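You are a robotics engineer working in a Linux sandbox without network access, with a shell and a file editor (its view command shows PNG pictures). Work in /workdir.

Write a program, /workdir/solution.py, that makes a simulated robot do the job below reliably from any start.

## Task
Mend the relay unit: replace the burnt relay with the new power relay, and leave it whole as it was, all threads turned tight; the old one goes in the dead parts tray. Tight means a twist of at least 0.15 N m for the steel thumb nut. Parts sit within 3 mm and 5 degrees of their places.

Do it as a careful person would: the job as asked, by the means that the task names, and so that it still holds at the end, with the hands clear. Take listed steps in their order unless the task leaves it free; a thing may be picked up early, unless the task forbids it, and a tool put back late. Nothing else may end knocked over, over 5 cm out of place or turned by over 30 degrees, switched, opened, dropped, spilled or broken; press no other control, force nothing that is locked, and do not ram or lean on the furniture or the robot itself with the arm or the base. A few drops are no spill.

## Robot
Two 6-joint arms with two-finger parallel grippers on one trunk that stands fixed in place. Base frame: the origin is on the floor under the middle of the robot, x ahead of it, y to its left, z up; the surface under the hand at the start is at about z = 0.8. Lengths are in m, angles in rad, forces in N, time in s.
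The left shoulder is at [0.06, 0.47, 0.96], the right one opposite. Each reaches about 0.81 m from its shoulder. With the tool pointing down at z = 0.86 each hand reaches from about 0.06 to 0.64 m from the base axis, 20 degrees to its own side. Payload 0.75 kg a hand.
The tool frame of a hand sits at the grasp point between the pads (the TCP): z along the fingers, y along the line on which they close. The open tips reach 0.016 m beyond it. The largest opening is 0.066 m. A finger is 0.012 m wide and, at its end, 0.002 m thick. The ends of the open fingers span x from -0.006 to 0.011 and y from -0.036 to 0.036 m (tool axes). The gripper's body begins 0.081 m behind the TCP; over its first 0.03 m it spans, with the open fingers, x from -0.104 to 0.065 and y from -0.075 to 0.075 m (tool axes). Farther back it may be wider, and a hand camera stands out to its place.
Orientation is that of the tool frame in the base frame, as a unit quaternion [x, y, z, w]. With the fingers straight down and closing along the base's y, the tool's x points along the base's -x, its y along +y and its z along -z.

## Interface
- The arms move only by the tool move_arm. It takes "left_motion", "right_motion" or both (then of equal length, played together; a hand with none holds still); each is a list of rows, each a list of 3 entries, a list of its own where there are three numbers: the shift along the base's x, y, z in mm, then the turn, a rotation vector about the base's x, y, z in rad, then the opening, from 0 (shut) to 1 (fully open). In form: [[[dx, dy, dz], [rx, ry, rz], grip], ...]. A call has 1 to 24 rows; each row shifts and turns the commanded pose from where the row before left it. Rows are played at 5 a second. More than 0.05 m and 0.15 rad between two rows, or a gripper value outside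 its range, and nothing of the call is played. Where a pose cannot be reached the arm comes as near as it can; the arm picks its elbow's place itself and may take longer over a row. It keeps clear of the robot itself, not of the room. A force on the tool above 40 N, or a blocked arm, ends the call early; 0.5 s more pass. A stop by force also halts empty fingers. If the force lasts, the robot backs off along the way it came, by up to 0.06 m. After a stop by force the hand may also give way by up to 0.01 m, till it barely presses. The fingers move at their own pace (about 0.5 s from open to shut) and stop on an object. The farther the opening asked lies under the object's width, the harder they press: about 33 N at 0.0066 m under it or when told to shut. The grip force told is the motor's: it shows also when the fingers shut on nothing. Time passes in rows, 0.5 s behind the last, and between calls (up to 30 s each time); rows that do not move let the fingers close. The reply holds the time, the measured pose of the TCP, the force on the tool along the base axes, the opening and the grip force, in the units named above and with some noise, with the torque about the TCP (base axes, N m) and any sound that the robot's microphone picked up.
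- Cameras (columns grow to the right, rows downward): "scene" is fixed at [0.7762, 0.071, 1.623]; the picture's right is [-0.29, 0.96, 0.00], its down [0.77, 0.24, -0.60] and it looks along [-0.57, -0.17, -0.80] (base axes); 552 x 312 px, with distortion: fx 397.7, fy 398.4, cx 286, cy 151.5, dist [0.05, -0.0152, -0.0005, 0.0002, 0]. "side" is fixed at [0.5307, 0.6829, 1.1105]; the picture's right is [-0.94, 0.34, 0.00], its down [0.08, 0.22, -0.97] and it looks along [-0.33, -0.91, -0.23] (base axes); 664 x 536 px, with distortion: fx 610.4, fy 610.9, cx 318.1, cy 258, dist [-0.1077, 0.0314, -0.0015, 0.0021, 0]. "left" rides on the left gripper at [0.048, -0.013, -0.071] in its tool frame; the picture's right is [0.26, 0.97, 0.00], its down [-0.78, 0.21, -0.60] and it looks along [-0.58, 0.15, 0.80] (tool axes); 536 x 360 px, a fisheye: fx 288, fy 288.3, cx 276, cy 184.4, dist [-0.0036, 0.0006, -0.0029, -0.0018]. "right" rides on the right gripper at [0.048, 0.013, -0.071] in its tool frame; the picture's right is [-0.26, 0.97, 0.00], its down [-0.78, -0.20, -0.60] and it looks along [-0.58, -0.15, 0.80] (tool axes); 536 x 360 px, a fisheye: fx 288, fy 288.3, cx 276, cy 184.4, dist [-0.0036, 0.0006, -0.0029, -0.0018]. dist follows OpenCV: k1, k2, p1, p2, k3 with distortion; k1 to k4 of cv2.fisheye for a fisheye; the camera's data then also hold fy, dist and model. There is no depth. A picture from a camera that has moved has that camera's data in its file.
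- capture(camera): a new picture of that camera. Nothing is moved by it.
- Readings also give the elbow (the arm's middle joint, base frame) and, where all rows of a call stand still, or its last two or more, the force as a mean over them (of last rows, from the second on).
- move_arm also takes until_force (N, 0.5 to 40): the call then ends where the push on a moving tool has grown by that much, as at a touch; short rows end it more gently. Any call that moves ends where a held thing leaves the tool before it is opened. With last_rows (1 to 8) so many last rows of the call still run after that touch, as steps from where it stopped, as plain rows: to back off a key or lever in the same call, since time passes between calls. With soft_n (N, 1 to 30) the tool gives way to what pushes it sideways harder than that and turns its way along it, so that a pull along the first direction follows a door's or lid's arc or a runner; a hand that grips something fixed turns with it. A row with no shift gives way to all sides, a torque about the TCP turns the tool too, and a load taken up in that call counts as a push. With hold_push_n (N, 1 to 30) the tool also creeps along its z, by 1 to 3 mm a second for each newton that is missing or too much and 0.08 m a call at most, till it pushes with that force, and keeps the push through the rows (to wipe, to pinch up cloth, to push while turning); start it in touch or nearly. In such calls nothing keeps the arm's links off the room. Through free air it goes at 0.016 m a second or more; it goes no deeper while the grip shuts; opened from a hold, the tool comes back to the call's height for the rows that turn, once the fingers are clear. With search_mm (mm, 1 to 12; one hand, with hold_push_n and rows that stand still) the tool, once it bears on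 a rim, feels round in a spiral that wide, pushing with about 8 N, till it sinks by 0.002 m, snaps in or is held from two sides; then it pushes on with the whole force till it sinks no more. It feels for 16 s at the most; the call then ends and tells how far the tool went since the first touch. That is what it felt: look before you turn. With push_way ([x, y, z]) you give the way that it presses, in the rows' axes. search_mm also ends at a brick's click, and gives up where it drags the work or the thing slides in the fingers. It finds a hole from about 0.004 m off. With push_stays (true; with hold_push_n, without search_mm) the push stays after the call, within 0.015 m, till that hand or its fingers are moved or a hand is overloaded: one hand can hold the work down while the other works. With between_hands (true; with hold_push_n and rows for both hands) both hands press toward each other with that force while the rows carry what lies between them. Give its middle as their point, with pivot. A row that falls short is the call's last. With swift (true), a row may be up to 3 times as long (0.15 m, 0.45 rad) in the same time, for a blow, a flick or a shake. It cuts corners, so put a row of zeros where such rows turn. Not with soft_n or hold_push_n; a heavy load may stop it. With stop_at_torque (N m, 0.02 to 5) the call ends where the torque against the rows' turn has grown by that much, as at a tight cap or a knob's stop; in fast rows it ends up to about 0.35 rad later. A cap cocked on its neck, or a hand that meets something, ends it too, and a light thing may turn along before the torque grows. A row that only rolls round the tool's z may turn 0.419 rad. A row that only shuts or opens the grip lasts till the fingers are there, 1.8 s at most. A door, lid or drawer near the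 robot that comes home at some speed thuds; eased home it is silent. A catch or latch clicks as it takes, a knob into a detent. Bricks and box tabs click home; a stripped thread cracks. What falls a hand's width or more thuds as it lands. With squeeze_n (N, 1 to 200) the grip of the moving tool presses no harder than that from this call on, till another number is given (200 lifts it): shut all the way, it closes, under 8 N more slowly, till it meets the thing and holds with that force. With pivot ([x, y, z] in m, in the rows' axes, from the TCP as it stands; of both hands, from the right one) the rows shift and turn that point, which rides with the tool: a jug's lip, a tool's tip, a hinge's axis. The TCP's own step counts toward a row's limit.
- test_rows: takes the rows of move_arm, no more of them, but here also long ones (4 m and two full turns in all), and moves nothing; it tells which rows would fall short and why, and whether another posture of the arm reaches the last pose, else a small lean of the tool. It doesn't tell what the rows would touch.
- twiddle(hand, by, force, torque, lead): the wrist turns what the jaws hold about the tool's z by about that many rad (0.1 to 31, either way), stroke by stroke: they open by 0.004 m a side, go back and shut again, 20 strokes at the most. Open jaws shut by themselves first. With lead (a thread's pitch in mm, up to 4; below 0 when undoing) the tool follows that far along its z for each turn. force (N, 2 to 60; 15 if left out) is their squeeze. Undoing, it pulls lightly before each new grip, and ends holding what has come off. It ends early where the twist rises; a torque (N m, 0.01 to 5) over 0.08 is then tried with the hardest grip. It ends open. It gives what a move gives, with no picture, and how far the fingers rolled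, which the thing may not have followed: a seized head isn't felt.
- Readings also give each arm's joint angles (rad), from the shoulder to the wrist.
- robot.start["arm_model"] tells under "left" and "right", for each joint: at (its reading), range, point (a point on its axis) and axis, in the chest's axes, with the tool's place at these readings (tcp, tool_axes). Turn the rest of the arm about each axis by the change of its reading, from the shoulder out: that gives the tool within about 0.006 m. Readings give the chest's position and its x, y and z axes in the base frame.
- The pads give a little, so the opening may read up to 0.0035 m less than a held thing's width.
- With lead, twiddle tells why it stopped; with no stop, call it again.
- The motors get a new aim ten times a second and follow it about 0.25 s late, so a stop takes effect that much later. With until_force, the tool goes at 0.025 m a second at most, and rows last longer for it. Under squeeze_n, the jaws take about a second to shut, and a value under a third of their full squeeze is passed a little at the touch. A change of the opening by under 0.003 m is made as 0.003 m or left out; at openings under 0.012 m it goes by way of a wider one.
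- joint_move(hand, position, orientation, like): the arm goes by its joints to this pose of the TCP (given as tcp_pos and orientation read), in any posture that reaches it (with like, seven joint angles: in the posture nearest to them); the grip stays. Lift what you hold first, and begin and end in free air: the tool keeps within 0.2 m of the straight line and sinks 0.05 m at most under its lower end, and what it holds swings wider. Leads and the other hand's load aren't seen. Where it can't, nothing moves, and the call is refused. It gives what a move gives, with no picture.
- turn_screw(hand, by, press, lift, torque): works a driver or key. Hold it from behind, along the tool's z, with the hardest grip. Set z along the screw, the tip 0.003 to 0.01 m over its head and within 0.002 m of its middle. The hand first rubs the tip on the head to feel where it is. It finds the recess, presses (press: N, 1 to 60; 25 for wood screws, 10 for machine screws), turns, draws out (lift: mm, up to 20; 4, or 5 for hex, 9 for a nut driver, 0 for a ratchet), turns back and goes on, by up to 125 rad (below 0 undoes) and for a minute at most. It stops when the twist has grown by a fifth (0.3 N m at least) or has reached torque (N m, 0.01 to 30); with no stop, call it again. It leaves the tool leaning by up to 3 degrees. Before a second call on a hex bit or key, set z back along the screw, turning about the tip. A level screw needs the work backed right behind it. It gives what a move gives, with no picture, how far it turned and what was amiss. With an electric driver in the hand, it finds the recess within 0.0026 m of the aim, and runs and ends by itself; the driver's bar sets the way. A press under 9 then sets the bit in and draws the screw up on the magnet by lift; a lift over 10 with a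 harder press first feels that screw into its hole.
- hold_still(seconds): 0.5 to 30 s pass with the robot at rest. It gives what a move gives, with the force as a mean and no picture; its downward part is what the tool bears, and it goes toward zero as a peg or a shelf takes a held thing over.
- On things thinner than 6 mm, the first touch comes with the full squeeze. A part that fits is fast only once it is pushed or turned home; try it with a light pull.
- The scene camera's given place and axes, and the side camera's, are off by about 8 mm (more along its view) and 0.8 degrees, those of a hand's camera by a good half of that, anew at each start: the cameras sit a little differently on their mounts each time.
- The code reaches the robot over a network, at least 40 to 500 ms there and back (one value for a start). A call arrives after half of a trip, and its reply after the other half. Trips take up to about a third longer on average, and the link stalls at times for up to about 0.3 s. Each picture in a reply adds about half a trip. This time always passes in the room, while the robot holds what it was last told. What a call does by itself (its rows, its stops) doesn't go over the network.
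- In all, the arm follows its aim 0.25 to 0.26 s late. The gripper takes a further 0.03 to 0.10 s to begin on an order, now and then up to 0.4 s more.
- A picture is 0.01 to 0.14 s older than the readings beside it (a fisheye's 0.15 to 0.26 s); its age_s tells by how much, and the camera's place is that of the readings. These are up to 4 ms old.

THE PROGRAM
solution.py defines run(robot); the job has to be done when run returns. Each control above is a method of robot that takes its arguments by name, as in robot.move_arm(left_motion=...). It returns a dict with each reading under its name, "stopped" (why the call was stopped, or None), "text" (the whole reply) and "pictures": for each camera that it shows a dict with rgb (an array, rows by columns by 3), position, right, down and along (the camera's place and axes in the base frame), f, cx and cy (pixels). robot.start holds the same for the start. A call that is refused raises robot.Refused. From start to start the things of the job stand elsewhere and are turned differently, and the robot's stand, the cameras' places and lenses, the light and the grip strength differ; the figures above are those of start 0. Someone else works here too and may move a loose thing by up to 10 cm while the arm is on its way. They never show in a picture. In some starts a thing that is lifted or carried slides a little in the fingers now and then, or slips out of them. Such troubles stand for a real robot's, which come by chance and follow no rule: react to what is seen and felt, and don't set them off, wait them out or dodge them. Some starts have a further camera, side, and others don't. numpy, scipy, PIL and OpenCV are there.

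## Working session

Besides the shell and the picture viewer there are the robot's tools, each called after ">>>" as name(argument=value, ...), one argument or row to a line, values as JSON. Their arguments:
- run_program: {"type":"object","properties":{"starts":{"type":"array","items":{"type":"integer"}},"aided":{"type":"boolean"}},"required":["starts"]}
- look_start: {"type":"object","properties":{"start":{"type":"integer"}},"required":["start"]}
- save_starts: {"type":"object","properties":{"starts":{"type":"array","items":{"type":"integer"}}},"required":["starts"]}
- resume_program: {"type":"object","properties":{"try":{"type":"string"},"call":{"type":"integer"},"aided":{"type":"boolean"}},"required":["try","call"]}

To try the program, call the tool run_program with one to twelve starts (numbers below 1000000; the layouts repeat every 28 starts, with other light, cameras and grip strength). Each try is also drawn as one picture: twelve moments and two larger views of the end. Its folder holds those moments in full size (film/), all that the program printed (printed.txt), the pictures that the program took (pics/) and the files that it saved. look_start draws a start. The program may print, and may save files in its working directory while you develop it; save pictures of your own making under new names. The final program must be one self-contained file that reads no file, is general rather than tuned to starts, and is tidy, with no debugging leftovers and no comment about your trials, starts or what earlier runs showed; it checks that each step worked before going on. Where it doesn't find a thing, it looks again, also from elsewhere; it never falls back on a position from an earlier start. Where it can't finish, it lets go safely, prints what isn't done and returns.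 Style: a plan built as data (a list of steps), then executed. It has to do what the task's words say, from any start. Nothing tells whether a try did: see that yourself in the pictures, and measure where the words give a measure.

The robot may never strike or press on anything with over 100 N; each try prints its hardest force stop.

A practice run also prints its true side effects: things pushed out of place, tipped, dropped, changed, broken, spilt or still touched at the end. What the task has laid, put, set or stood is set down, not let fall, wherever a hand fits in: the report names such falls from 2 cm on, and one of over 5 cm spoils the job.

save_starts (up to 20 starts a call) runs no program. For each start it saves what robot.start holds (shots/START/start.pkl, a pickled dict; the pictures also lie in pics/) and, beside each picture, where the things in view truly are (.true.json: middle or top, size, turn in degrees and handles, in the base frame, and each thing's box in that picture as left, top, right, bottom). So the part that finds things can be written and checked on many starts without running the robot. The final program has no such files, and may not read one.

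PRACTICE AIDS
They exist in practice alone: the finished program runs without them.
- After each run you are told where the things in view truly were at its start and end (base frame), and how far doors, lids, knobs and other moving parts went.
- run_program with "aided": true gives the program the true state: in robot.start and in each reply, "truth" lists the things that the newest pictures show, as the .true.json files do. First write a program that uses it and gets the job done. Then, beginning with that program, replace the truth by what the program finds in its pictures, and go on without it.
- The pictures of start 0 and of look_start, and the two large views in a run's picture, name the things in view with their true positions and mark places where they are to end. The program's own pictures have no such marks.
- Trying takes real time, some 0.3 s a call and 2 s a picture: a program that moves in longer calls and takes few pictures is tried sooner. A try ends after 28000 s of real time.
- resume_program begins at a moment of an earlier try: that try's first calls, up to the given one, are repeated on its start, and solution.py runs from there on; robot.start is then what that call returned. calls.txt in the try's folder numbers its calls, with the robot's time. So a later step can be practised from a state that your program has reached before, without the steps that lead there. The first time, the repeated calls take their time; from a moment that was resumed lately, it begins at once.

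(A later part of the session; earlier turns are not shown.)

```bash
cd /workdir && cat src/a_geom.py src/c_arm.py src/d_cal.py
```

```text
"""Mends the relay unit: nuts off, cover off, relays swapped, cover on, nuts tight."""
from itertools import product

import cv2
import numpy as np
from scipy.ndimage import map_coordinates
from scipy.optimize import least_squares
from scipy.spatial.transform import Rotation

MM = 0.001
BENCH = 0.8
HANDS = ("right", "left")
UP = np.array([0.0, 0.0, 1.0])
DOWN = np.diag([-1.0, 1.0, -1.0])
inv = np.linalg.inv
norm = np.linalg.norm


class Trouble(Exception):
    """A step did not work."""


# ---------------------------------------------------------------- geometry

def rot(vector):
    return Rotation.from_rotvec(vector).as_matrix()


def rotvec(R):
    return Rotation.from_matrix(R).as_rotvec()


def spin(angle):
    return rot(UP * angle)


def pose(R=np.eye(3), p=(0, 0, 0)):
    T = np.eye(4)
    T[:3, :3], T[:3, 3] = R, p
    return T


def shift(x=0.0, y=0.0, z=0.0):
    return pose(p=(x, y, z))


def apply(T, points):
    return np.asarray(points, float) @ T[:3, :3].T + T[:3, 3]


def unit(v):
    return v / (norm(v, axis=-1, keepdims=True) + 1e-12)


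def swing_to(a, b):
    """The least turn that takes direction a to direction b."""
    axis = np.cross(a, b)
    return unit(axis) * np.arctan2(norm(axis), np.dot(a, b))


def wrap(angle, period=2 * np.pi):
    return (angle + period / 2) % period - period / 2


def heading(T):
    return np.arctan2(T[1, 0], T[0, 0])


def gap(A, B):
    """Shift and turn, in base axes, that lead from pose A to pose B."""
    return np.r_[B[:3, 3] - A[:3, 3], rotvec(B[:3, :3] @ A[:3, :3].T)]


def moved(T, step):
    return pose(rot(step[3:]) @ T[:3, :3], T[:3, 3] + step[:3])


def turned(T, turn):
    return pose(rot(turn) @ T[:3, :3], T[:3, 3])


def levelled(T):
    return pose(spin(heading(T)), T[:3, 3])


def squared(T, *ways):
    """Turns a pose the least so that one of its axes lies along each of these directions."""
    for way in ways:
        along = way @ T[:3, :3]
        nearest = np.abs(along).argmax()
        T = turned(T, swing_to(T[:3, nearest] * np.sign(along[nearest]), way))
    return T


# ---------------------------------------------------------------- arms

def ducked(T):
    """This pose of a tool, low enough for its arm to pass under the lamp at the bench's left end."""
    x, y, z = T[:3, 3]
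    return shift(z=min(0.955 + 3 * max(0.33 - x, 0) + 1.5 * max(0.3 - y, 0) - z, 0)) @ T


class Arm:
    """One arm, moved by true poses: joint offsets and friction are made up for."""

    JOINTS = [0, 1, 3, 4, 5, 6]
    HAND, REACH = 0.2, 0.598
    SLACK = np.array([4.0, 0.0, 8.0, 3.6, 3.2, 4.0]) * 1e-3

    def __init__(self, link, hand):
        self.link, self.hand = link, hand
        start = link.reply
        model = start["arm_model"][hand]
        chest = np.array(start["chest position"])
        self.home = pose(rot(rotvec(np.array(model["tool_axes"]).T)), model["tcp"] + chest)
        self.points = np.array(model["point"])[self.JOINTS] + chest
        axes = unit(np.array(model["axis"])[self.JOINTS])
        self.signs = np.r_[np.ones(5), np.sign(axes[5] @ self.home[:3, 2])]
        self.axes = axes * self.signs[:, None]
        self.zero = np.array(model["at"])[self.JOINTS] * self.signs
        self.shoulder = self.points[1]
        self.offsets, self.bias = np.zeros(6), np.eye(4)
        self.lag = np.zeros(6)
        self.grip = 1.0
        self.axis = -UP
        self.read_mount = inv(self.read_pose()) @ camera_pose(start["pictures"][hand])
        self.mount = self.read_mount.copy()

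    def read(self, name):
        return np.array(self.link.reply[self.hand + "_" + name])

    def read_pose(self):
        return pose(Rotation.from_quat(self.read("orientation")).as_matrix(), self.read("tcp_pos"))

    @property
    def width(self):
        return float(self.read("gripper_width"))

    def chain(self, q):
        """Tool pose and Jacobian at these joint angles."""
        T, points, axes = np.eye(4), np.zeros((6, 3)), np.zeros((6, 3))
        for j, R in enumerate(rot(self.axes * (q - self.zero)[:, None])):
            points[j], axes[j] = apply(T, self.points[j]), T[:3, :3] @ self.axes[j]
            T = T @ pose(R, self.points[j] - R @ self.points[j])
        T = T @ self.home
        return T, np.c_[np.cross(axes, T[:3, 3] - points), axes].T

    def solve(self, T, q):
        """Joint angles near q for a tool pose, and what they fall short by."""
        for _ in range(40):
            now, J = self.chain(q)
            error = gap(now, T)
            if np.abs(error).max() < 1e-5:
                break
            step = np.linalg.solve(J.T @ J + 1e-5 * np.eye(6), J.T @ error)
            q = q + step * min(1.0, 0.4 / np.abs(step).max())
        return q, np.abs(error).max()

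    def joints(self, read_pose=None):
        seed = self.read("joint angles")[self.JOINTS] * self.signs
        return self.solve(self.read_pose() if read_pose is None else read_pose, seed)[0]

    def tool_at(self, q):
        """The tool's true pose at these joint readings."""
        return self.bias @ self.chain(q + self.offsets)[0]

    def readings_at(self, T, q):
        """The joint readings, near q, at which the tool truly has this pose."""
        return self.solve(inv(self.bias) @ T, q + self.offsets)[0] - self.offsets

    @property
    def tool(self):
        return self.tool_at(self.joints())

    def slack(self, T):
        """Half the dead band of each joint; the shoulder's grows with its load."""
        slack = self.SLACK.copy()
        slack[1] = 0.0013 + 0.0215 * norm((T[:3, 3] - self.shoulder)[:2])
        return slack

    def bearing(self, point):
        """Direction from the shoulder to a point, seen from above."""
        return np.arctan2(point[1] - self.shoulder[1], point[0] - self.shoulder[0])

    def distance(self, T):
        """How far a pose is from the shoulder, seen from above."""
        return norm(T[:2, 3] - self.shoulder[:2])

    def reaches(self, point):
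        """Whether the hand can work over this point of the bench."""
        return self.distance(shift(*point)) < 0.66 and point[0] > 0.215

    def stretch(self, T):
        """How far the wrist is from the shoulder at this pose."""
        return norm(apply(inv(self.bias) @ T, [0, 0, -self.HAND]) - self.shoulder)

    def leaned(self, T, pivot=None, axis=None, spare=0.0):
        """This pose, leaned about the pivot just enough to bring it within reach."""
        pivot = shift(*(T[:3, 3] if pivot is None else pivot))
        inward = spin(self.bearing(T[:3, 3]))[:, 1] * -1
        axis = inward if axis is None else axis * np.sign(axis @ inward)
        for angle in np.arange(0, 0.8, 0.005):
            leaned = pivot @ pose(rot(axis * angle)) @ inv(pivot) @ T
            if self.stretch(leaned) < self.REACH - spare:
                return leaned
        raise Trouble(f"the {self.hand} hand does not reach there")

    def roll_at(self, T):
        """The wrist's roll at this pose."""
        seed = np.array([self.zero[0], 0, 1.2, 0, 1.3, 0])
        turned = self.bearing(T[:3, 3]) - self.bearing(self.home[:3, 3])
        seed[0] += turned * self.axes[0, 2]
        seed[5] = rotvec(self.chain(seed)[0][:3, :3].T @ T[:3, :3])[2]
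        return wrap(self.readings_at(T, seed)[5])

    def route(self, goal, step, detour=0.0):
        """Poses and joint readings along the straight line, unwinding the wrist if need be."""
        q, start = self.joints(), self.tool
        way, swing = goal[:3, 3] - start[:3, 3], swing_to(start[:3, 2], goal[:3, 2])
        roll = rotvec((rot(swing) @ start[:3, :3]).T @ goal[:3, :3])[2] + detour
        count = int(max(norm(way) / step, np.hypot(norm(swing), roll) / 0.125)) + 1
        route = []
        for share in np.arange(1, count + 1) / count:
            T = ducked(moved(start, np.r_[way, swing] * share) @ pose(spin(roll * share)))
            q = self.readings_at(T, q)
            route.append((T, q))
        if abs(q[5]) > np.pi and not detour:
            return self.route(goal, step, wrap(q[5]) - q[5])
        return route

    def follow(self, goal, step):
        """Moves once along the straight line to a true pose; the arm's sag stays in its plane."""
        route, q = self.route(goal, step), self.joints()
        lag, aims, count = self.lag, [q + self.lag], len(route)
        for T, joints in route:
            last, q = q, joints
            lag = np.clip(lag + 10 * (q - last), -self.slack(T), self.slack(T))
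            aims.append(q + lag)
        sag = swing_to(self.chain(aims[0])[0][:3, 2], self.axis)
        poses = [turned(self.chain(aim)[0], rot(self.axes[0] * (aim[0] - aims[0][0])) @ sag) for aim in aims]
        steps = [gap(a, b) for a, b in zip(poses, poses[1:])]
        steps[-1:] = [steps[-1] * 0.65, steps[-1] * 0.35] if count > 1 else steps[-1:]
        self.play(steps + [np.zeros(6)])
        self.note_lag(lag, q - self.joints(), self.slack(goal))

    def slide(self, way, step=0.012):
        """Shifts the tool without a turn of its aim, which is the steadier kind of move."""
        q = self.joints()
        T, J = self.chain(q + self.offsets)
        slack, to_joints = self.slack(T), inv(J)[:, :3]
        count = int(norm(way) / step) + 1
        aims = np.outer(np.arange(1, count + 1) / count, way)
        wanted = aims.copy()
        for _ in range(200):
            lags = self.lag + aims @ to_joints.T
            aims += 0.3 * (wanted - (lags - np.clip(lags, -slack, slack)) @ J[:3].T)
        steps = np.diff(np.vstack([np.zeros(3), aims, aims[-1]]), axis=0)
        self.play(np.c_[steps, 0 * steps])
        lag = np.clip(lags[-1], -slack, slack)
        self.note_lag(lag, q + lags[-1] - lag - self.joints(), slack)

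    def note_lag(self, lag, short, slack):
        """Keeps where each joint rests in its dead band; one that was dragged is at the edge."""
        dragged = np.abs(lag) > 0.99 * slack
        self.lag = np.clip(lag + np.where(dragged, 0.2, 1.0) * short, -slack, slack)

    def go(self, goal, within=0.004, step=0.03):
        """Moves to a true pose and corrects until the tool is that near to it."""
        goal = ducked(goal)
        for _ in range(3):
            self.follow(goal, step)
            if norm(gap(self.tool, goal)[3:]) < (0.012 if within < 0.004 else 0.06):
                break
        self.settle(goal[:3, 3], within)
        if norm(gap(self.tool, goal) * [1, 1, 1, 0.05, 0.05, 0.05]) > within + 0.008:
            raise Trouble(f"the {self.hand} hand did not get to its place")

    def settle(self, point, within):
        for _ in range(10):
            way = point - self.tool[:3, 3]
            if norm(way * [1, 1, 0.5]) < within or norm(self.read("force")) > 25:
                break
            self.slide(way)

    def creep(self, way, stride, force):
        """Shifts the tool stride by stride, up or down; tells whether it got there unhindered."""
        start, along = self.tool[:3, 3], unit(way)
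        for _ in range(int((2 * norm(way) + 0.04) / stride)):
            before = self.tool[:3, 3]
            rest = (start + way - before) @ along
            if rest < 0.0007:
                return True
            asked = min(rest, stride)
            self.slide(along * asked + 0.7 * (start + way - before - along * rest), 0.005)
            push = -self.read("force")[2] * np.sign(along[2]) - force
            if push > 8 or push > 0 and (self.tool[:3, 3] - before) @ along < 0.5 * asked:
                break
        return False

    def press(self, *forces):
        """Bears on something firm with each of these forces in turn, then takes the strain out of the arm."""
        start, asked = self.read_pose(), np.zeros(6)
        for force in forces:
            for _ in range(14):
                excess = self.read("force") - UP * force
                if norm(excess * [0.5, 0.5, 1]) < 2 or not -0.012 < gap(start, self.read_pose())[2] < 0.001:
                    break
                step = np.r_[np.clip(excess / [4000, 4000, 2500], -0.005, 0.005), 0, 0, 0]
                self.play([step, np.zeros(6)])
                asked += step
        for _ in range(3):
            step = gap(start, self.read_pose()) - asked
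            self.play([step / 2, step / 2, np.zeros(6)])
            asked += step

    def feel_in(self, force):
        """Presses the load on the rim where it has caught, and feels round till it sinks."""
        self.play(np.zeros((3, 6)), hold_push_n=force, search_mm=3, push_way=[0, 0, -1])
        self.lag = np.zeros(6)

    def set_grip(self, width):
        self.grip = float(np.clip(width / 0.066, 0, 1))
        self.play(np.zeros((2, 6)))

    def shoot(self, masked=True):
        """A picture of the hand's camera, with its true place and the fingers masked."""
        shot = Picture(self.link.robot.capture(camera=self.hand)["pictures"][self.hand])
        shot.joints = self.joints(shot.pose @ inv(self.read_mount))
        shot.width = self.width
        return self.place(shot) if masked else shot

    def place(self, shot):
        shot.pose = self.tool_at(shot.joints) @ self.mount
        shot.hidden = finger_mask(shot, self.mount, shot.width, 3)
        shot.balance(shot.smooth[~grown(~shot.hidden, 12)])
        return shot

    def rolls(self, angle, rise=0.0, pace=0.4):
        """Steps that roll the wrist alone, by this angle about the tool's z."""
        count = int(abs(angle) / pace) + 1
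        return [np.r_[UP * rise, self.axis * angle] / count] * count

    def wind(self, *angles):
        """Rolls the wrist to each of these angles in turn."""
        self.play([step for turn in np.diff([self.joints()[5], *angles]) for step in self.rolls(turn)])

    def find_axis(self, end):
        """Rolls half a turn, up to this wrist angle, to learn the axis of the commanded pose."""
        self.wind(end - np.sign(end) * np.pi)
        before = self.read_pose()[:3, 2]
        self.play(self.rolls(np.sign(end) * np.pi))
        self.axis = unit(self.axis + (self.read_pose()[:3, 2] - before) / 2)

    def play(self, steps, **options):
        rows = []
        for step in steps:
            turn = 0.41 if norm(np.cross(step[3:], self.axis)) < 1e-6 else 0.145
            parts = int(max(norm(step[:3]) / 0.048, norm(step[3:]) / turn)) + 1
            rows += [[(step[:3] / parts / MM).tolist(), (step[3:] / parts).tolist(), self.grip]] * parts
            self.axis = rot(step[3:]) @ self.axis
        for first in range(0, len(rows), 24):
            motion = {self.hand + "_motion": rows[first:first + 24]}
            reply = self.link.call("move_arm", **motion, **options)
            if reply["stopped"]:
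                self.axis = self.read_pose()[:3, 2]
                break
        return reply


class Link:
    """The line to the robot; it keeps the newest readings."""

    def __init__(self, robot):
        self.robot, self.reply = robot, robot.start

    def call(self, control, **arguments):
        self.reply = getattr(self.robot, control)(**arguments)
        return self.reply

    def overview(self, camera):
        """A picture of a fixed camera, balanced on the robot's grey plinth."""
        picture = Picture(self.robot.capture(camera=camera)["pictures"][camera])
        plinth = picture.pixels(np.mgrid[0.02:0.18:9j, -0.35:0.35:30j, 0.83:0.83:1j].reshape(3, -1).T)
        picture.balance(picture.colours(plinth[picture.inside(plinth)]))
        return picture



def calibrate(arm, mount, sightings, anchor):
    """Fits the joint offsets and the camera's turn to sightings of the standing unit.

    A sighting is (joint readings, the unit's pose in the camera's frame).
    Returns the unit's pose and how far off each sighting is, in standard errors.
    """
    tips, top = shift(0.004, 0, 0.008), shift(z=0.07)
    spread = [0.01, 0.006, 0.006, 0.05, 0.03, 0.05] + [0.0003] * 3 + [0.005] * 3 + [0.03, 0.03, 0.03]

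    def unpack(x):
        return (x[:6], tips @ moved(np.eye(4), x[6:12]) @ inv(tips) @ mount,
                anchor @ pose(spin(x[14]), [x[12], x[13], 0]))

    def misses(x):
        offsets, new_mount, place = unpack(x)
        rows = [gap(place @ top, arm.chain(q + offsets)[0] @ new_mount @ seen @ top)
                / ([0.0007] * 3 + [0.004] * 3) for q, seen in sightings]
        return np.r_[np.ravel(rows), x / spread]

    x = np.r_[arm.offsets, np.zeros(9)]
    result = least_squares(misses, x, loss="soft_l1", x_scale=0.01, max_nfev=25)
    arm.offsets, arm.mount, place = unpack(result.x)
    return place, np.abs(result.fun[:-15]).reshape(-1, 6).max(1)


def learn_arm(arm, shots, shape, anchor):
    """Calibrates an arm on its pictures of the closed unit; returns the unit's pose."""
    mount, score = find_mount(shots, arm.read_mount)
    if score < 0.6:
        raise Trouble(f"the {arm.hand} camera does not show the fingers clearly")
    arm.mount, arm.bias, place = mount, np.eye(4), anchor
    for rough in (True, False):
        sightings = []
        for shot in map(arm.place, shots):
            guesses = [inv(shot.pose) @ place]
            for _ in range(2 if rough else 1):
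                guesses.append(align_cover(shot, guesses[-1]))
            fit = best_fit(shape, [(shot, np.eye(4))], guesses, [0.02] * 3 + [0.2] * 3, (10, 6, 4, 2.5, 2))
            if fit.score > 0.65:
                sightings.append((shot.joints, fit.pose))
        if len(sightings) < (2 if rough else 4):
            raise Trouble(f"the {arm.hand} camera does not show the unit where it was")
        place, errors = calibrate(arm, mount, sightings, anchor)
    while errors.max() > 4:
        if len(sightings) == 4:
            raise Trouble(f"the {arm.hand} camera's views of the unit disagree")
        del sightings[errors.argmax()]
        place, errors = calibrate(arm, mount, sightings, anchor)
    return place
```

```bash
cd /workdir && sed -n 1,420p src/f_job.py
```

```text
# ---------------------------------------------------------------- the job

SURVEY = [(0.06, 0.19, 0, 0), (0.05, 0.16, 1.2, 0), (0.05, 0.17, -1.2, 0),
          (0.09, 0.2, 0.3, 0.3), (0.02, 0.18, -0.5, -0.25), (0.03, 0.16, 0, 0)]
RELAY_VIEWS = [(0.09, 0), (0.08, 0.9), (0.06, 1.8), (0.08, -0.9), (0.05, -1.8), (0.04, 0.3), (0.08, 2.6), (0.11, 1.3)]
NUT_TURNS = [spin(way) @ rot([tilt, 0, 0]) for tilt, count in ((0, 1), (0.8, 8), (np.pi / 2, 18), (np.pi, 1))
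             for way in np.arange(count) * 2 * np.pi / count]
COVER_TILTS = [np.eye(3)] + [rot(np.multiply(axis, tilt)) for axis in COMPASS[1:] for tilt in (0.25, 0.5, 0.75)]
COVER_ROOM = [(-0.045, 0.085), (0.045, 0.085)]
YARD_ROOM = [(0, 0.05), (0.07, 0.08), (0.14, 0.06)]
LOWEST = [-np.inf, -np.inf, BENCH + 0.0045]
ALONG = spin(np.pi) @ DOWN
RELAY_GRIP = pose(ALONG, [-0.0035, 0, 0.046])
LEAD = MM / (2 * np.pi)
THREAD = 0.006
WOUND = 2.75
TIGHT = 0.165


def gripper_hull(opening):
    """Points on the underside of the gripper's body and on its fingers (tool frame), and the room each needs."""
    body = np.mgrid[-104:65:13j, -75:75:11j, -81:-81:1j].reshape(3, -1).T
    camera = np.mgrid[30:68:3j, -8:34:3j, -58:-58:1j].reshape(3, -1).T
    fingers = [(x, side * (opening / MM / 2 + y), z) for z in np.arange(15, -67, -4.5) for side in (-1, 1)
               for x in np.linspace(0.36 * z - 7, 12 - 0.18 * z, 4) for y in (1.6 - 0.1 * z, 10 - 0.52 * z)]
    points = np.vstack([body, camera, fingers]) * MM
    return points, np.interp(-points[:, 2], [-0.016, 0.06], [0.003, 0.012])


GRIPPER = gripper_hull(0.042)


class Job:
    """The steps of the job. Each may be called again after a mishap and goes on from there."""

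    def __init__(self, robot):
        self.link = Link(robot)
        self.right, self.left = self.hands = [Hand(self.link, hand) for hand in HANDS]
        self.bench = Bench()
        self.unit = Thing("relay unit", cover_shape((0, 0)), 0.085, 0.15)
        self.tray = Thing("dead parts tray", tray_shape(), 0.024, 0.1)
        self.holder = Thing("relay holder", holder_shape(), 0.008, 0.06)
        self.cover, self.nuts = Cover(), [Nut(stud) for stud in STUDS]
        self.relay, self.burnt = Relay(burnt=False), Relay(burnt=True)
        self.socket, self.regrips = None, 0
        self.chance = np.random.default_rng(0)

    # ---- keeping track

    def mark(self, part, fitted):
        """Notes that a part has left or joined the unit, which changes the unit's looks."""
        part.fitted = fitted
        if self.cover.fitted:
            self.unit.shape = cover_shape([nut.rise if nut.fitted else None for nut in self.nuts])
            self.unit.level = 0.085
        else:
            odd = "burnt" if self.burnt.fitted else "good" if self.relay.fitted else "empty"
            self.unit.shape = open_shape([odd if i == self.socket else "good" for i in range(3)])
            self.unit.level = 0.029

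    def others(self, part):
        """The things that stand about, other than this one."""
        things = [self.unit, self.tray, self.holder, self.cover, *self.nuts, self.relay, self.burnt]
        return [thing for thing in things if thing is not part and thing.pose is not None and not thing.fitted]

    def free_place(self, hand, part, discs, wish, promised=()):
        """A point on the bench with room for a part, clear also of the spots promised to other parts."""
        taken = [(thing.pose[:3, 3], thing.berth) for thing in self.others(part)]
        taken += [(other.spot[:3, 3], other.berth + 0.03) for other in promised]
        return self.bench.place_for(discs, hand.shoulder, wish, taken)

    def ground(self, points):
        """These points, dropped onto the unit or the bench."""
        over = (np.abs(apply(inv(self.unit.pose), points)[..., :2]) < [0.09, 0.06]).all(-1)
        return points * [1, 1, 0] + np.multiply.outer(BENCH + over * self.unit.level, UP)

    def use(self, hand):
        """Gets the other hand out of the way."""
        (self.left if hand is self.right else self.right).rest()
        return hand

    # ---- finding things

    def mask_alikes(self, picture, thing):
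        """Masks what could be taken for the thing."""
        poses = []
        if isinstance(thing, Nut):
            poses = [self.stud(nut, 0.085) if nut.fitted else nut.pose for nut in self.nuts if nut is not thing]
            if not self.relay.fitted:
                picture.hide(apply(self.relay.pose, self.relay.shape.points), 3)
        elif isinstance(thing, Relay) and self.socket is not None:
            poses = [self.socket_pose(index) for index in range(3) if index != self.socket]
            poses += [self.relay.pose] * (thing is self.burnt)
        for T in poses:
            picture.hide(apply(T, thing.shape.points), 3)
        return picture

    def look_for(self, hand, thing, point, back, height, roll):
        """A picture around a point; a hand with a load looks past it."""
        if hand.load:
            hand.travel(hand.view(point, 0.02, height, roll, 0.1), 0.02)
        else:
            hand.grip = 1.0
            hand.travel(hand.view(point, back, height, roll), 0.02)
        return self.mask_alikes(hand.look(), thing)

    def find_flat(self, hand, thing, span=0.13):
        """Finds the unit or the tray around its last place."""
        near = thing.standing(thing.pose)
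        for roll, height in ((0, 1.03), (1.2, 1.0), (-1.2, 1.0), (2.5, 1.0), (0, 1.1)):
            shot = self.look_for(hand, thing, near[:3, 3], 0.09, height, roll)
            if thing.refit(shot, spot_flat(shot, thing.shape, thing.level, near, span)):
                return
        raise Trouble(f"the {thing.name} is not to be seen")

    def find_holder(self):
        """Looks for the holder beside the new relay; if it does not show, that whole place is avoided."""
        near = shift(*self.relay.pose[:2, 3], BENCH)
        for roll in (0, 1.2, -1.2):
            shot = self.look_for(self.right, self.holder, near[:3, 3], 0.05, 0.99, roll)
            squares = spot_flat(shot, self.holder.shape, self.holder.level, near, 0.11)[:3]
            if self.holder.refit(shot, [T @ pose(spin(turn * np.pi / 2)) for T in squares for turn in range(4)]):
                return
        self.bench.votes[self.bench.distances(near[:3, 3]) < 0.09] = -1

    def look_round(self, hand, part, point, back, height):
        """Pictures of a point from three sides."""
        turn = self.chance.uniform(-0.4, 0.4)
        return [self.look_for(hand, part, point, back, height, turn + roll) for roll in (-1.7, 0, 1.7)]

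    def steel_patches(self, nut, shots, last):
        """Where lone patches of a nut's colour lie; first those that are near its last place and show often."""
        places = [place - UP * 0.011 for shot in shots for level in (0.011, 0.096)
                  for place, _, _ in patches_of(shot, nut, np.r_[last[:2], BENCH + level], 0.3)]
        places = [place for place in places if abs(self.ground(place)[2] - place[2]) < 0.01]
        return sorted(places, key=lambda place: norm((place - last)[:2])
                      - 0.1 * sum(norm(place - other) < 0.012 for other in places))[:9]

    def nut_leads(self, nut):
        """Where a nut may rest, and within what span: on its stud, at a patch of its colour, in the tray."""
        last = self.stud(nut, 0.085)[:3, 3] if nut.fitted else nut.pose[:3, 3]
        if nut.fitted:
            yield last, 0.01
        for count, near in enumerate(np.r_[last[:2], BENCH] + np.multiply(COMPASS, 0.15)):
            if nut.hand.reaches(near):
                for place in self.steel_patches(nut, self.look_round(nut.hand, nut, near, 0.04, 1.03), last):
                    yield place, 0.016
            if count == 0 and norm((self.tray.pose[:3, 3] - last)[:2]) < 0.2:
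                yield self.tray.pose[:3, 3], 0.06

    def match_nut(self, nut, shots, near, span):
        """The merit and the pose of the best match for a nut around a place on the cover or the bench."""
        if near[2] > BENCH + 0.04:
            ground, guesses = grid(near, span, 0.002), [self.stud(nut, z * MM) for z in (85, 88, 91, 96)]
        else:
            ground, guesses = np.vstack([grid(near + UP * z * MM, span, 0.002) for z in (0, 5, 10)]), []
            for shot in shots:
                shot.hide(apply(self.unit.pose, COVER_HULL), 2)
        fit = fit_tumbled(shots, nut.shape, NUT_TURNS, ground, 0.002, (4, 3, 2, 2), guesses)
        middle = (fit.pose @ nut.middle)[:3, 3]
        contrast = 0.45 if self.in_tray(middle) else steel_contrast(shots, apply(fit.pose, nut.shape.points))
        return (fit.score + contrast) * (fit.count > 60 and middle[2] > self.ground(middle)[2]), fit.pose

    def find_nut(self, nut):
        """Finds a nut's pose, on its stud or however it lies; the longer the search, the poorer a match will do."""
        self.find_flat(nut.hand, self.unit)
        searched, matches = [], []
        for near, span in self.nut_leads(nut):
            if nut.hand.reaches(near) and all(norm(near - place) > 0.012 for place in searched):
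                shots = self.look_round(nut.hand, nut, near, 0.02, max(near[2] + 0.1, 0.95))
                searched.append(near)
                matches.append(self.match_nut(nut, shots, near, span))
                merit, T = max(matches, key=lambda match: match[0])
                if merit > max(1.27 - 0.025 * len(searched), 1.08):
                    off = gap(self.stud(nut, 0.085), T)
                    nut.pose, nut.rise, nut.lost = T, np.clip(off[2], 0, THREAD), False
                    return self.mark(nut, norm(off[:2]) < 0.004 and abs(off[2]) < 0.009 and T[2, 2] > 0.95)
        raise Trouble("the thumb nut is not to be seen")

    def find_cover(self):
        """Finds the loose cover's pose; it may lean on the unit."""
        last = self.cover.pose
        turns = [spin(heading(last) + turn) @ tilt for turn in np.arange(-0.6, 0.61, 0.15) for tilt in COVER_TILTS]
        turns += [spin(heading(last) + side * turn) for turn in np.arange(0.75, 1.6, 0.15) for side in (-1, 1)]
        ground = np.vstack([grid([*last[:2, 3], BENCH + z], 0.112, 0.008) for z in (0, 0.024, 0.048, 0.072, 0.096)])
        for height in (1.08, 1.04, 1.12):
            shots = self.look_round(self.right, self.cover, ground.mean(0), 0.06, height)
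            fit = fit_tumbled(shots, self.cover.shape, turns, ground, 0.008, (12, 8, 5, 3, 2, 2))
            if fit.score > 0.62:
                self.cover.pose = fit.pose
                return
        raise Trouble("the cover is not to be seen")

    def relay_leads(self, hand, relay):
        """Places where a relay may be: where it was, then patches of its colour anywhere."""
        near = np.r_[self.unit.pose[:2, 3] + [0.05, -0.2], BENCH + 0.02]
        if relay.pose is not None:
            near = self.ground((relay.pose @ relay.middle)[:3, 3]) + UP * 0.02
            yield near
        for picture in self.overviews():
            for place, _, _ in patches_of(self.mask_alikes(picture, relay), relay, near, 0.6)[:3]:
                if hand.reaches(place):
                    yield place

    def find_relay(self, hand, relay):
        """Finds a relay's pose, however it lies, from the three views that show most of its colour."""
        for near in self.relay_leads(hand, relay):
            hand, sightings = self.use(hand), []
            for count, (back, roll) in enumerate(RELAY_VIEWS):
                shot = self.look_for(hand, relay, near, back, max(near[2] + 0.12, 0.95), roll)
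                for near, blob, area in patches_of(shot, relay, near, 0.04 if sightings else 0.15)[:1]:
                    sightings.append((area, shot, blob))
                views = [view[1:] for view in sorted(sightings, key=lambda view: -view[0])[:3]]
                if count == 2 and not views:
                    break
                if count >= 4 and len(views) == 3 and any(view[0] is shot or count == 4 for view in views):
                    shots, patches = zip(*views)
                    T, merit = relay.match(shots, patches, near)
                    if merit > (0.8 if count < 7 else 0.6):
                        relay.pose = self.read_label(relay, shots, T) if T[2, 2] > 0.95 else T
                        relay.lost = False
                        off = np.ones(6) if self.socket is None else gap(self.socket_pose(), relay.pose)
                        return self.mark(relay, norm(off[:3]) < 0.006 and T[2, 2] > 0.95)
        raise Trouble(f"the {relay.name} is not to be seen")

    def read_label(self, relay, shots, T):
        """An upright relay's pose, turned so that the label's bold line is on its +y side."""
        guesses = [levelled(T) @ pose(spin(turn)) for turn in (0, np.pi / 2)]
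        views = [(shot, shot.pose) for shot in shots]
        T = best_fit(relay.shape, views, guesses, [0.004] * 3 + [0.02, 0.02, 0.1]).pose
        bold = np.nansum([shade(shot, T, -6.5, -2.5) - shade(shot, T, 2.5, 6.5) for shot in shots])
        return T if bold > 0 else T @ pose(spin(np.pi))

    def find(self, hand, thing):
        if isinstance(thing, Nut):
            self.find_nut(thing)
        elif isinstance(thing, Relay):
            self.find_relay(hand, thing)
        elif thing is self.cover:
            self.find_cover()
        else:
            self.find_flat(hand, thing)

    # ---- working by sight

    def approach(self, hand, thing, goal, rises=(0.065, 0.03)):
        """Brings the hand over goal(), which hangs on the thing's pose, by sight. Returns the last picture."""
        opening, confirmed = hand.grip, False
        for _ in range(4):
            for rise in rises:
                hand.grip, aim, last = opening, goal(), thing.pose
                hand.travel(hand.leaned(shift(z=rise) @ aim), 0.003)
                shot = hand.look()
                if not thing.refit(shot, [last]) and not confirmed:
                    thing.lost = isinstance(thing, Part)
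                    (self.set_upright if isinstance(thing, (Nut, Relay)) else self.find)(hand, thing)
                    confirmed = norm(gap(last, thing.pose)[:2]) < 0.004
                    break
                if norm(gap(aim, goal())[:2]) > 0.012:
                    break
            else:
                return shot
        raise Trouble(f"the {thing.name} does not stay in sight")

    def pick(self, hand, part, grip):
        """Takes a standing part; grip() is the tool's pose for that."""
        hand.grip = (part.width + 0.02) / 0.066
        self.approach(hand, part, grip)
        part.lost = True
        hand.close_in(grip())
        hand.grasp(part)
        hand.lift(0.02)
        hand.look()

    def line_up(self, hand, place):
        """Brings the load to place(), by sight of both it and the unit."""
        hand.go(hand.leaned(place() @ inv(hand.hold), place()[:3, 3]), 0.0007)
        for _ in range(4):
            if not self.unit.refit(hand.look(), [self.unit.pose]):
                raise Trouble("the unit is not where it was")
            way = gap(hand.carried, place())[:3] * [1, 1, 0]
            if norm(way) < 0.0005:
                break
            hand.settle(hand.tool[:3, 3] + way, 0.0004)

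    def seat(self, hand, place, clear, entered, force):
        """Lowers the load from a clear height till it has entered its place; where it catches, feels round."""
        def height():
            return hand.carried[2, 3] - place[2, 3]

        for offset in np.multiply(COMPASS, 0.0015):
            hand.settle(hand.tool[:3, 3] + apply(place, offset + UP * clear) - hand.carried[:3, 3], 0.0004)
            hand.creep(-UP * (clear + 0.004), 0.0025, 5)
            if height() > entered:
                hand.feel_in(force)
            if height() < entered:
                return
            hand.creep(UP * max(clear - height(), 0.002), 0.004, 12)
            hand.look()
        raise Trouble(f"the {hand.load.name} does not go into its place")

    def misfit(self, hand, part, place, play):
        """How far a part's top is seen from where it should be when the part sits at place()."""
        def top():
            return apply(place(), UP * part.level)

        shot = self.approach(hand, self.unit, lambda: hand.view(top(), 0.005, top()[2]), (0.045,))
        guesses = [place() @ shift(z=z * MM) for z in (0, 3, 6, 9)]
        guesses += [place() @ pose(rot(np.multiply(axis, 80 * play)), UP * play) for axis in COMPASS[1:]]
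        spread = [play, play, 0.004, 40 * play, 40 * play, 0.01]
        fit = best_fit(part.shape, [(shot, shot.pose)], guesses, spread, (4, 3, 2, 2))
        if fit.score < 0.4:
            part.lost = True
            raise Trouble(f"the {part.name} does not show in its place")
        return apply(fit.pose, UP * part.level) - top()

    # ---- small parts, however they lie

    def crowding(self, part, T):
        """By how much the open gripper, on its way in to this grip on a part, lacks room."""
        points, needs = GRIPPER
        points, needs = apply(T, np.vstack([points, points - UP * 0.025])), np.tile(needs, 2)
        rooms = [thing.shape.room(apply(inv(thing.pose), points)) for thing in self.others(part)
                 if norm(thing.pose[:3, 3] - T[:3, 3]) < thing.berth + 0.15]
        rooms.append(points[:, 2] - BENCH - 2 * (needs - 0.003))
        return max((needs - np.min(rooms, 0)).max(), 0)

    def best_grip(self, hand, part):
        """The best grip across a tumbled part: near to upright, square to the part, in reach and with room."""
        M, choices = part.pose @ part.middle, []
        tips = [M[:3, 3] - UP * 0.003, M[:3, 3] + M[:3, 2] * part.leeway, M[:3, 3] + UP * part.leeway / 2]
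        for face, slant, pitch, rank in product(range(part.faces), np.linspace(-0.3, 0.3, 5),
                                                np.linspace(-0.6, 0.6, 7), range(3)):
            y = M[:3, :3] @ spin(face * 2 * np.pi / part.faces)[:, 1]
            if abs(y[2]) < 0.72:
                level, side = unit(y * [1, 1, 0]), slant - np.arcsin(y[2])
                R = np.c_[np.cross(UP, level), level, -UP] @ rot([side, 0, 0]) @ rot([0, pitch, 0])
                T = pose(R, np.maximum(tips[rank], LOWEST)) @ inv(PAD)
                askew = abs(wrap(np.arccos(R[:, 2] @ M[:3, 2]), np.pi / 2))
                cost = (300 * self.crowding(part, T) + 100 * max(hand.stretch(T) - 0.585, 0) + 2 * abs(slant)
                        + 0.6 * abs(side) + 0.5 * abs(pitch) + 0.3 * askew + 5 * max(askew - 0.62, 0) + 0.3 * rank)
                choices.append((cost + self.chance.uniform(0, 0.1), T))
        choices = sorted(choices, key=lambda choice: choice[0])[:30]
        return min(choices, key=lambda choice: choice[0] + 0.05 * hand.roll_at(choice[1]) ** 2)[1]

    def take_tumbled(self, hand, part, grip, *square):
        """Closes on a part's sides, which the pads set square and centre."""
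        hand.grip, part.lost = 0.64, True
        hand.close_in(hand.within_roll(grip), 0.04, 0.006)
        hand.grasp(part)
        middle, part.lost = hand.hold @ part.middle, True
        middle[1, 3] = 0
        hand.hold = squared(middle, *[way @ hand.tool[:3, :3] for way in square], np.eye(3)[1]) @ inv(part.middle)
        hand.lift(0.03)

    def lay_out(self, hand, part, yard):
        """Sets a part down flat on free bench; one that lies gets its foot to the right."""
        if not hand.load:
            self.take_tumbled(hand, part, self.best_grip(hand, part))
        held = squared(hand.hold, np.eye(3)[1], UP)[:3, :3]
        R = max((spin(side * np.pi / 2) @ DOWN @ held for side in (1, -1)), key=lambda R: round(R[1, 2]))
        hand.put_down(part.shape.resting(R, yard))

    def tip_up(self, hand, part, yard):
        """Takes a laid-out part at a slant, turns it a quarter toward upright and sets it down again."""
        M = part.pose @ part.middle
        foot = unit(M[:3, 2] * [-1, -1, 0]) if M[2, 2] > -0.5 else np.array([0, -1, 0])
        R = np.c_[foot, np.cross(foot, UP), -UP] @ rot([0, 0.61, 0])
        tip = np.maximum(M[:3, 3] + R[:, 2] * 0.004, LOWEST)
        self.take_tumbled(hand, part, pose(R, tip) @ inv(PAD), UP)
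        R = rot(hand.tool[:3, 1] * (part.tip - np.pi / 2)) @ hand.carried[:3, :3]
        hand.put_down(part.shape.resting(R, yard + [0, 0.14, 0]), floor=0.885)

    def top_grip(self, hand, part):
        if isinstance(part, Relay):
            return hand.within_roll(part.pose @ RELAY_GRIP)
        point = part.pose[:3, 3]
        part.pose = pose(spin(hand.bearing(point)), point)
        return hand.leaned(part.pose @ self.nut_grip(part), point + UP * 0.0095)

    def set_upright(self, hand, part):
        """Brings a loose relay or nut onto its foot, with room to be taken from above."""
        for _ in range(9):
            if part.lost and not hand.load:
                self.find(hand, part)
            if part.fitted:
                return
            M = part.pose @ part.middle
            if not hand.load and M[2, 2] > 0.95 and self.crowding(part, self.top_grip(hand, part)) < 0.004:
                return
            yard = self.free_place(hand, part, YARD_ROOM, hand.shoulder + [0.34, 0, 0])
            if not hand.load and max(M[1, 2], -M[2, 2]) > 0.9 and norm(M[:2, 3] - yard[:2]) < 0.04:
                self.tip_up(hand, part, yard)
            else:
                self.lay_out(hand, part, yard)
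        raise Trouble(f"the {part.name} does not stay upright")

    def fetch(self, hand, part):
        """Takes a relay or nut from above, unless it turns out to sit in its place on the unit."""
        if part.lost or not hand.load:
            self.set_upright(hand, part)
            if not part.fitted:
                self.pick(hand, part, lambda: self.top_grip(hand, part))

    # ---- getting to know the bench

    def overviews(self):
        """Pictures of the whole bench: from the fixed cameras, then from the hands held high."""
        for hand in self.hands:
            hand.rest()
        for camera in ("scene", "side"):
            if camera in self.link.robot.start["pictures"]:
                yield self.link.overview(camera)
        for hand in self.hands:
            for side in (0.2, 0.45):
                hand.travel(pose(DOWN, [0.28, side * np.sign(hand.shoulder[1]), 1.1]), 0.02)
                yield hand.look()
            hand.rest()
```

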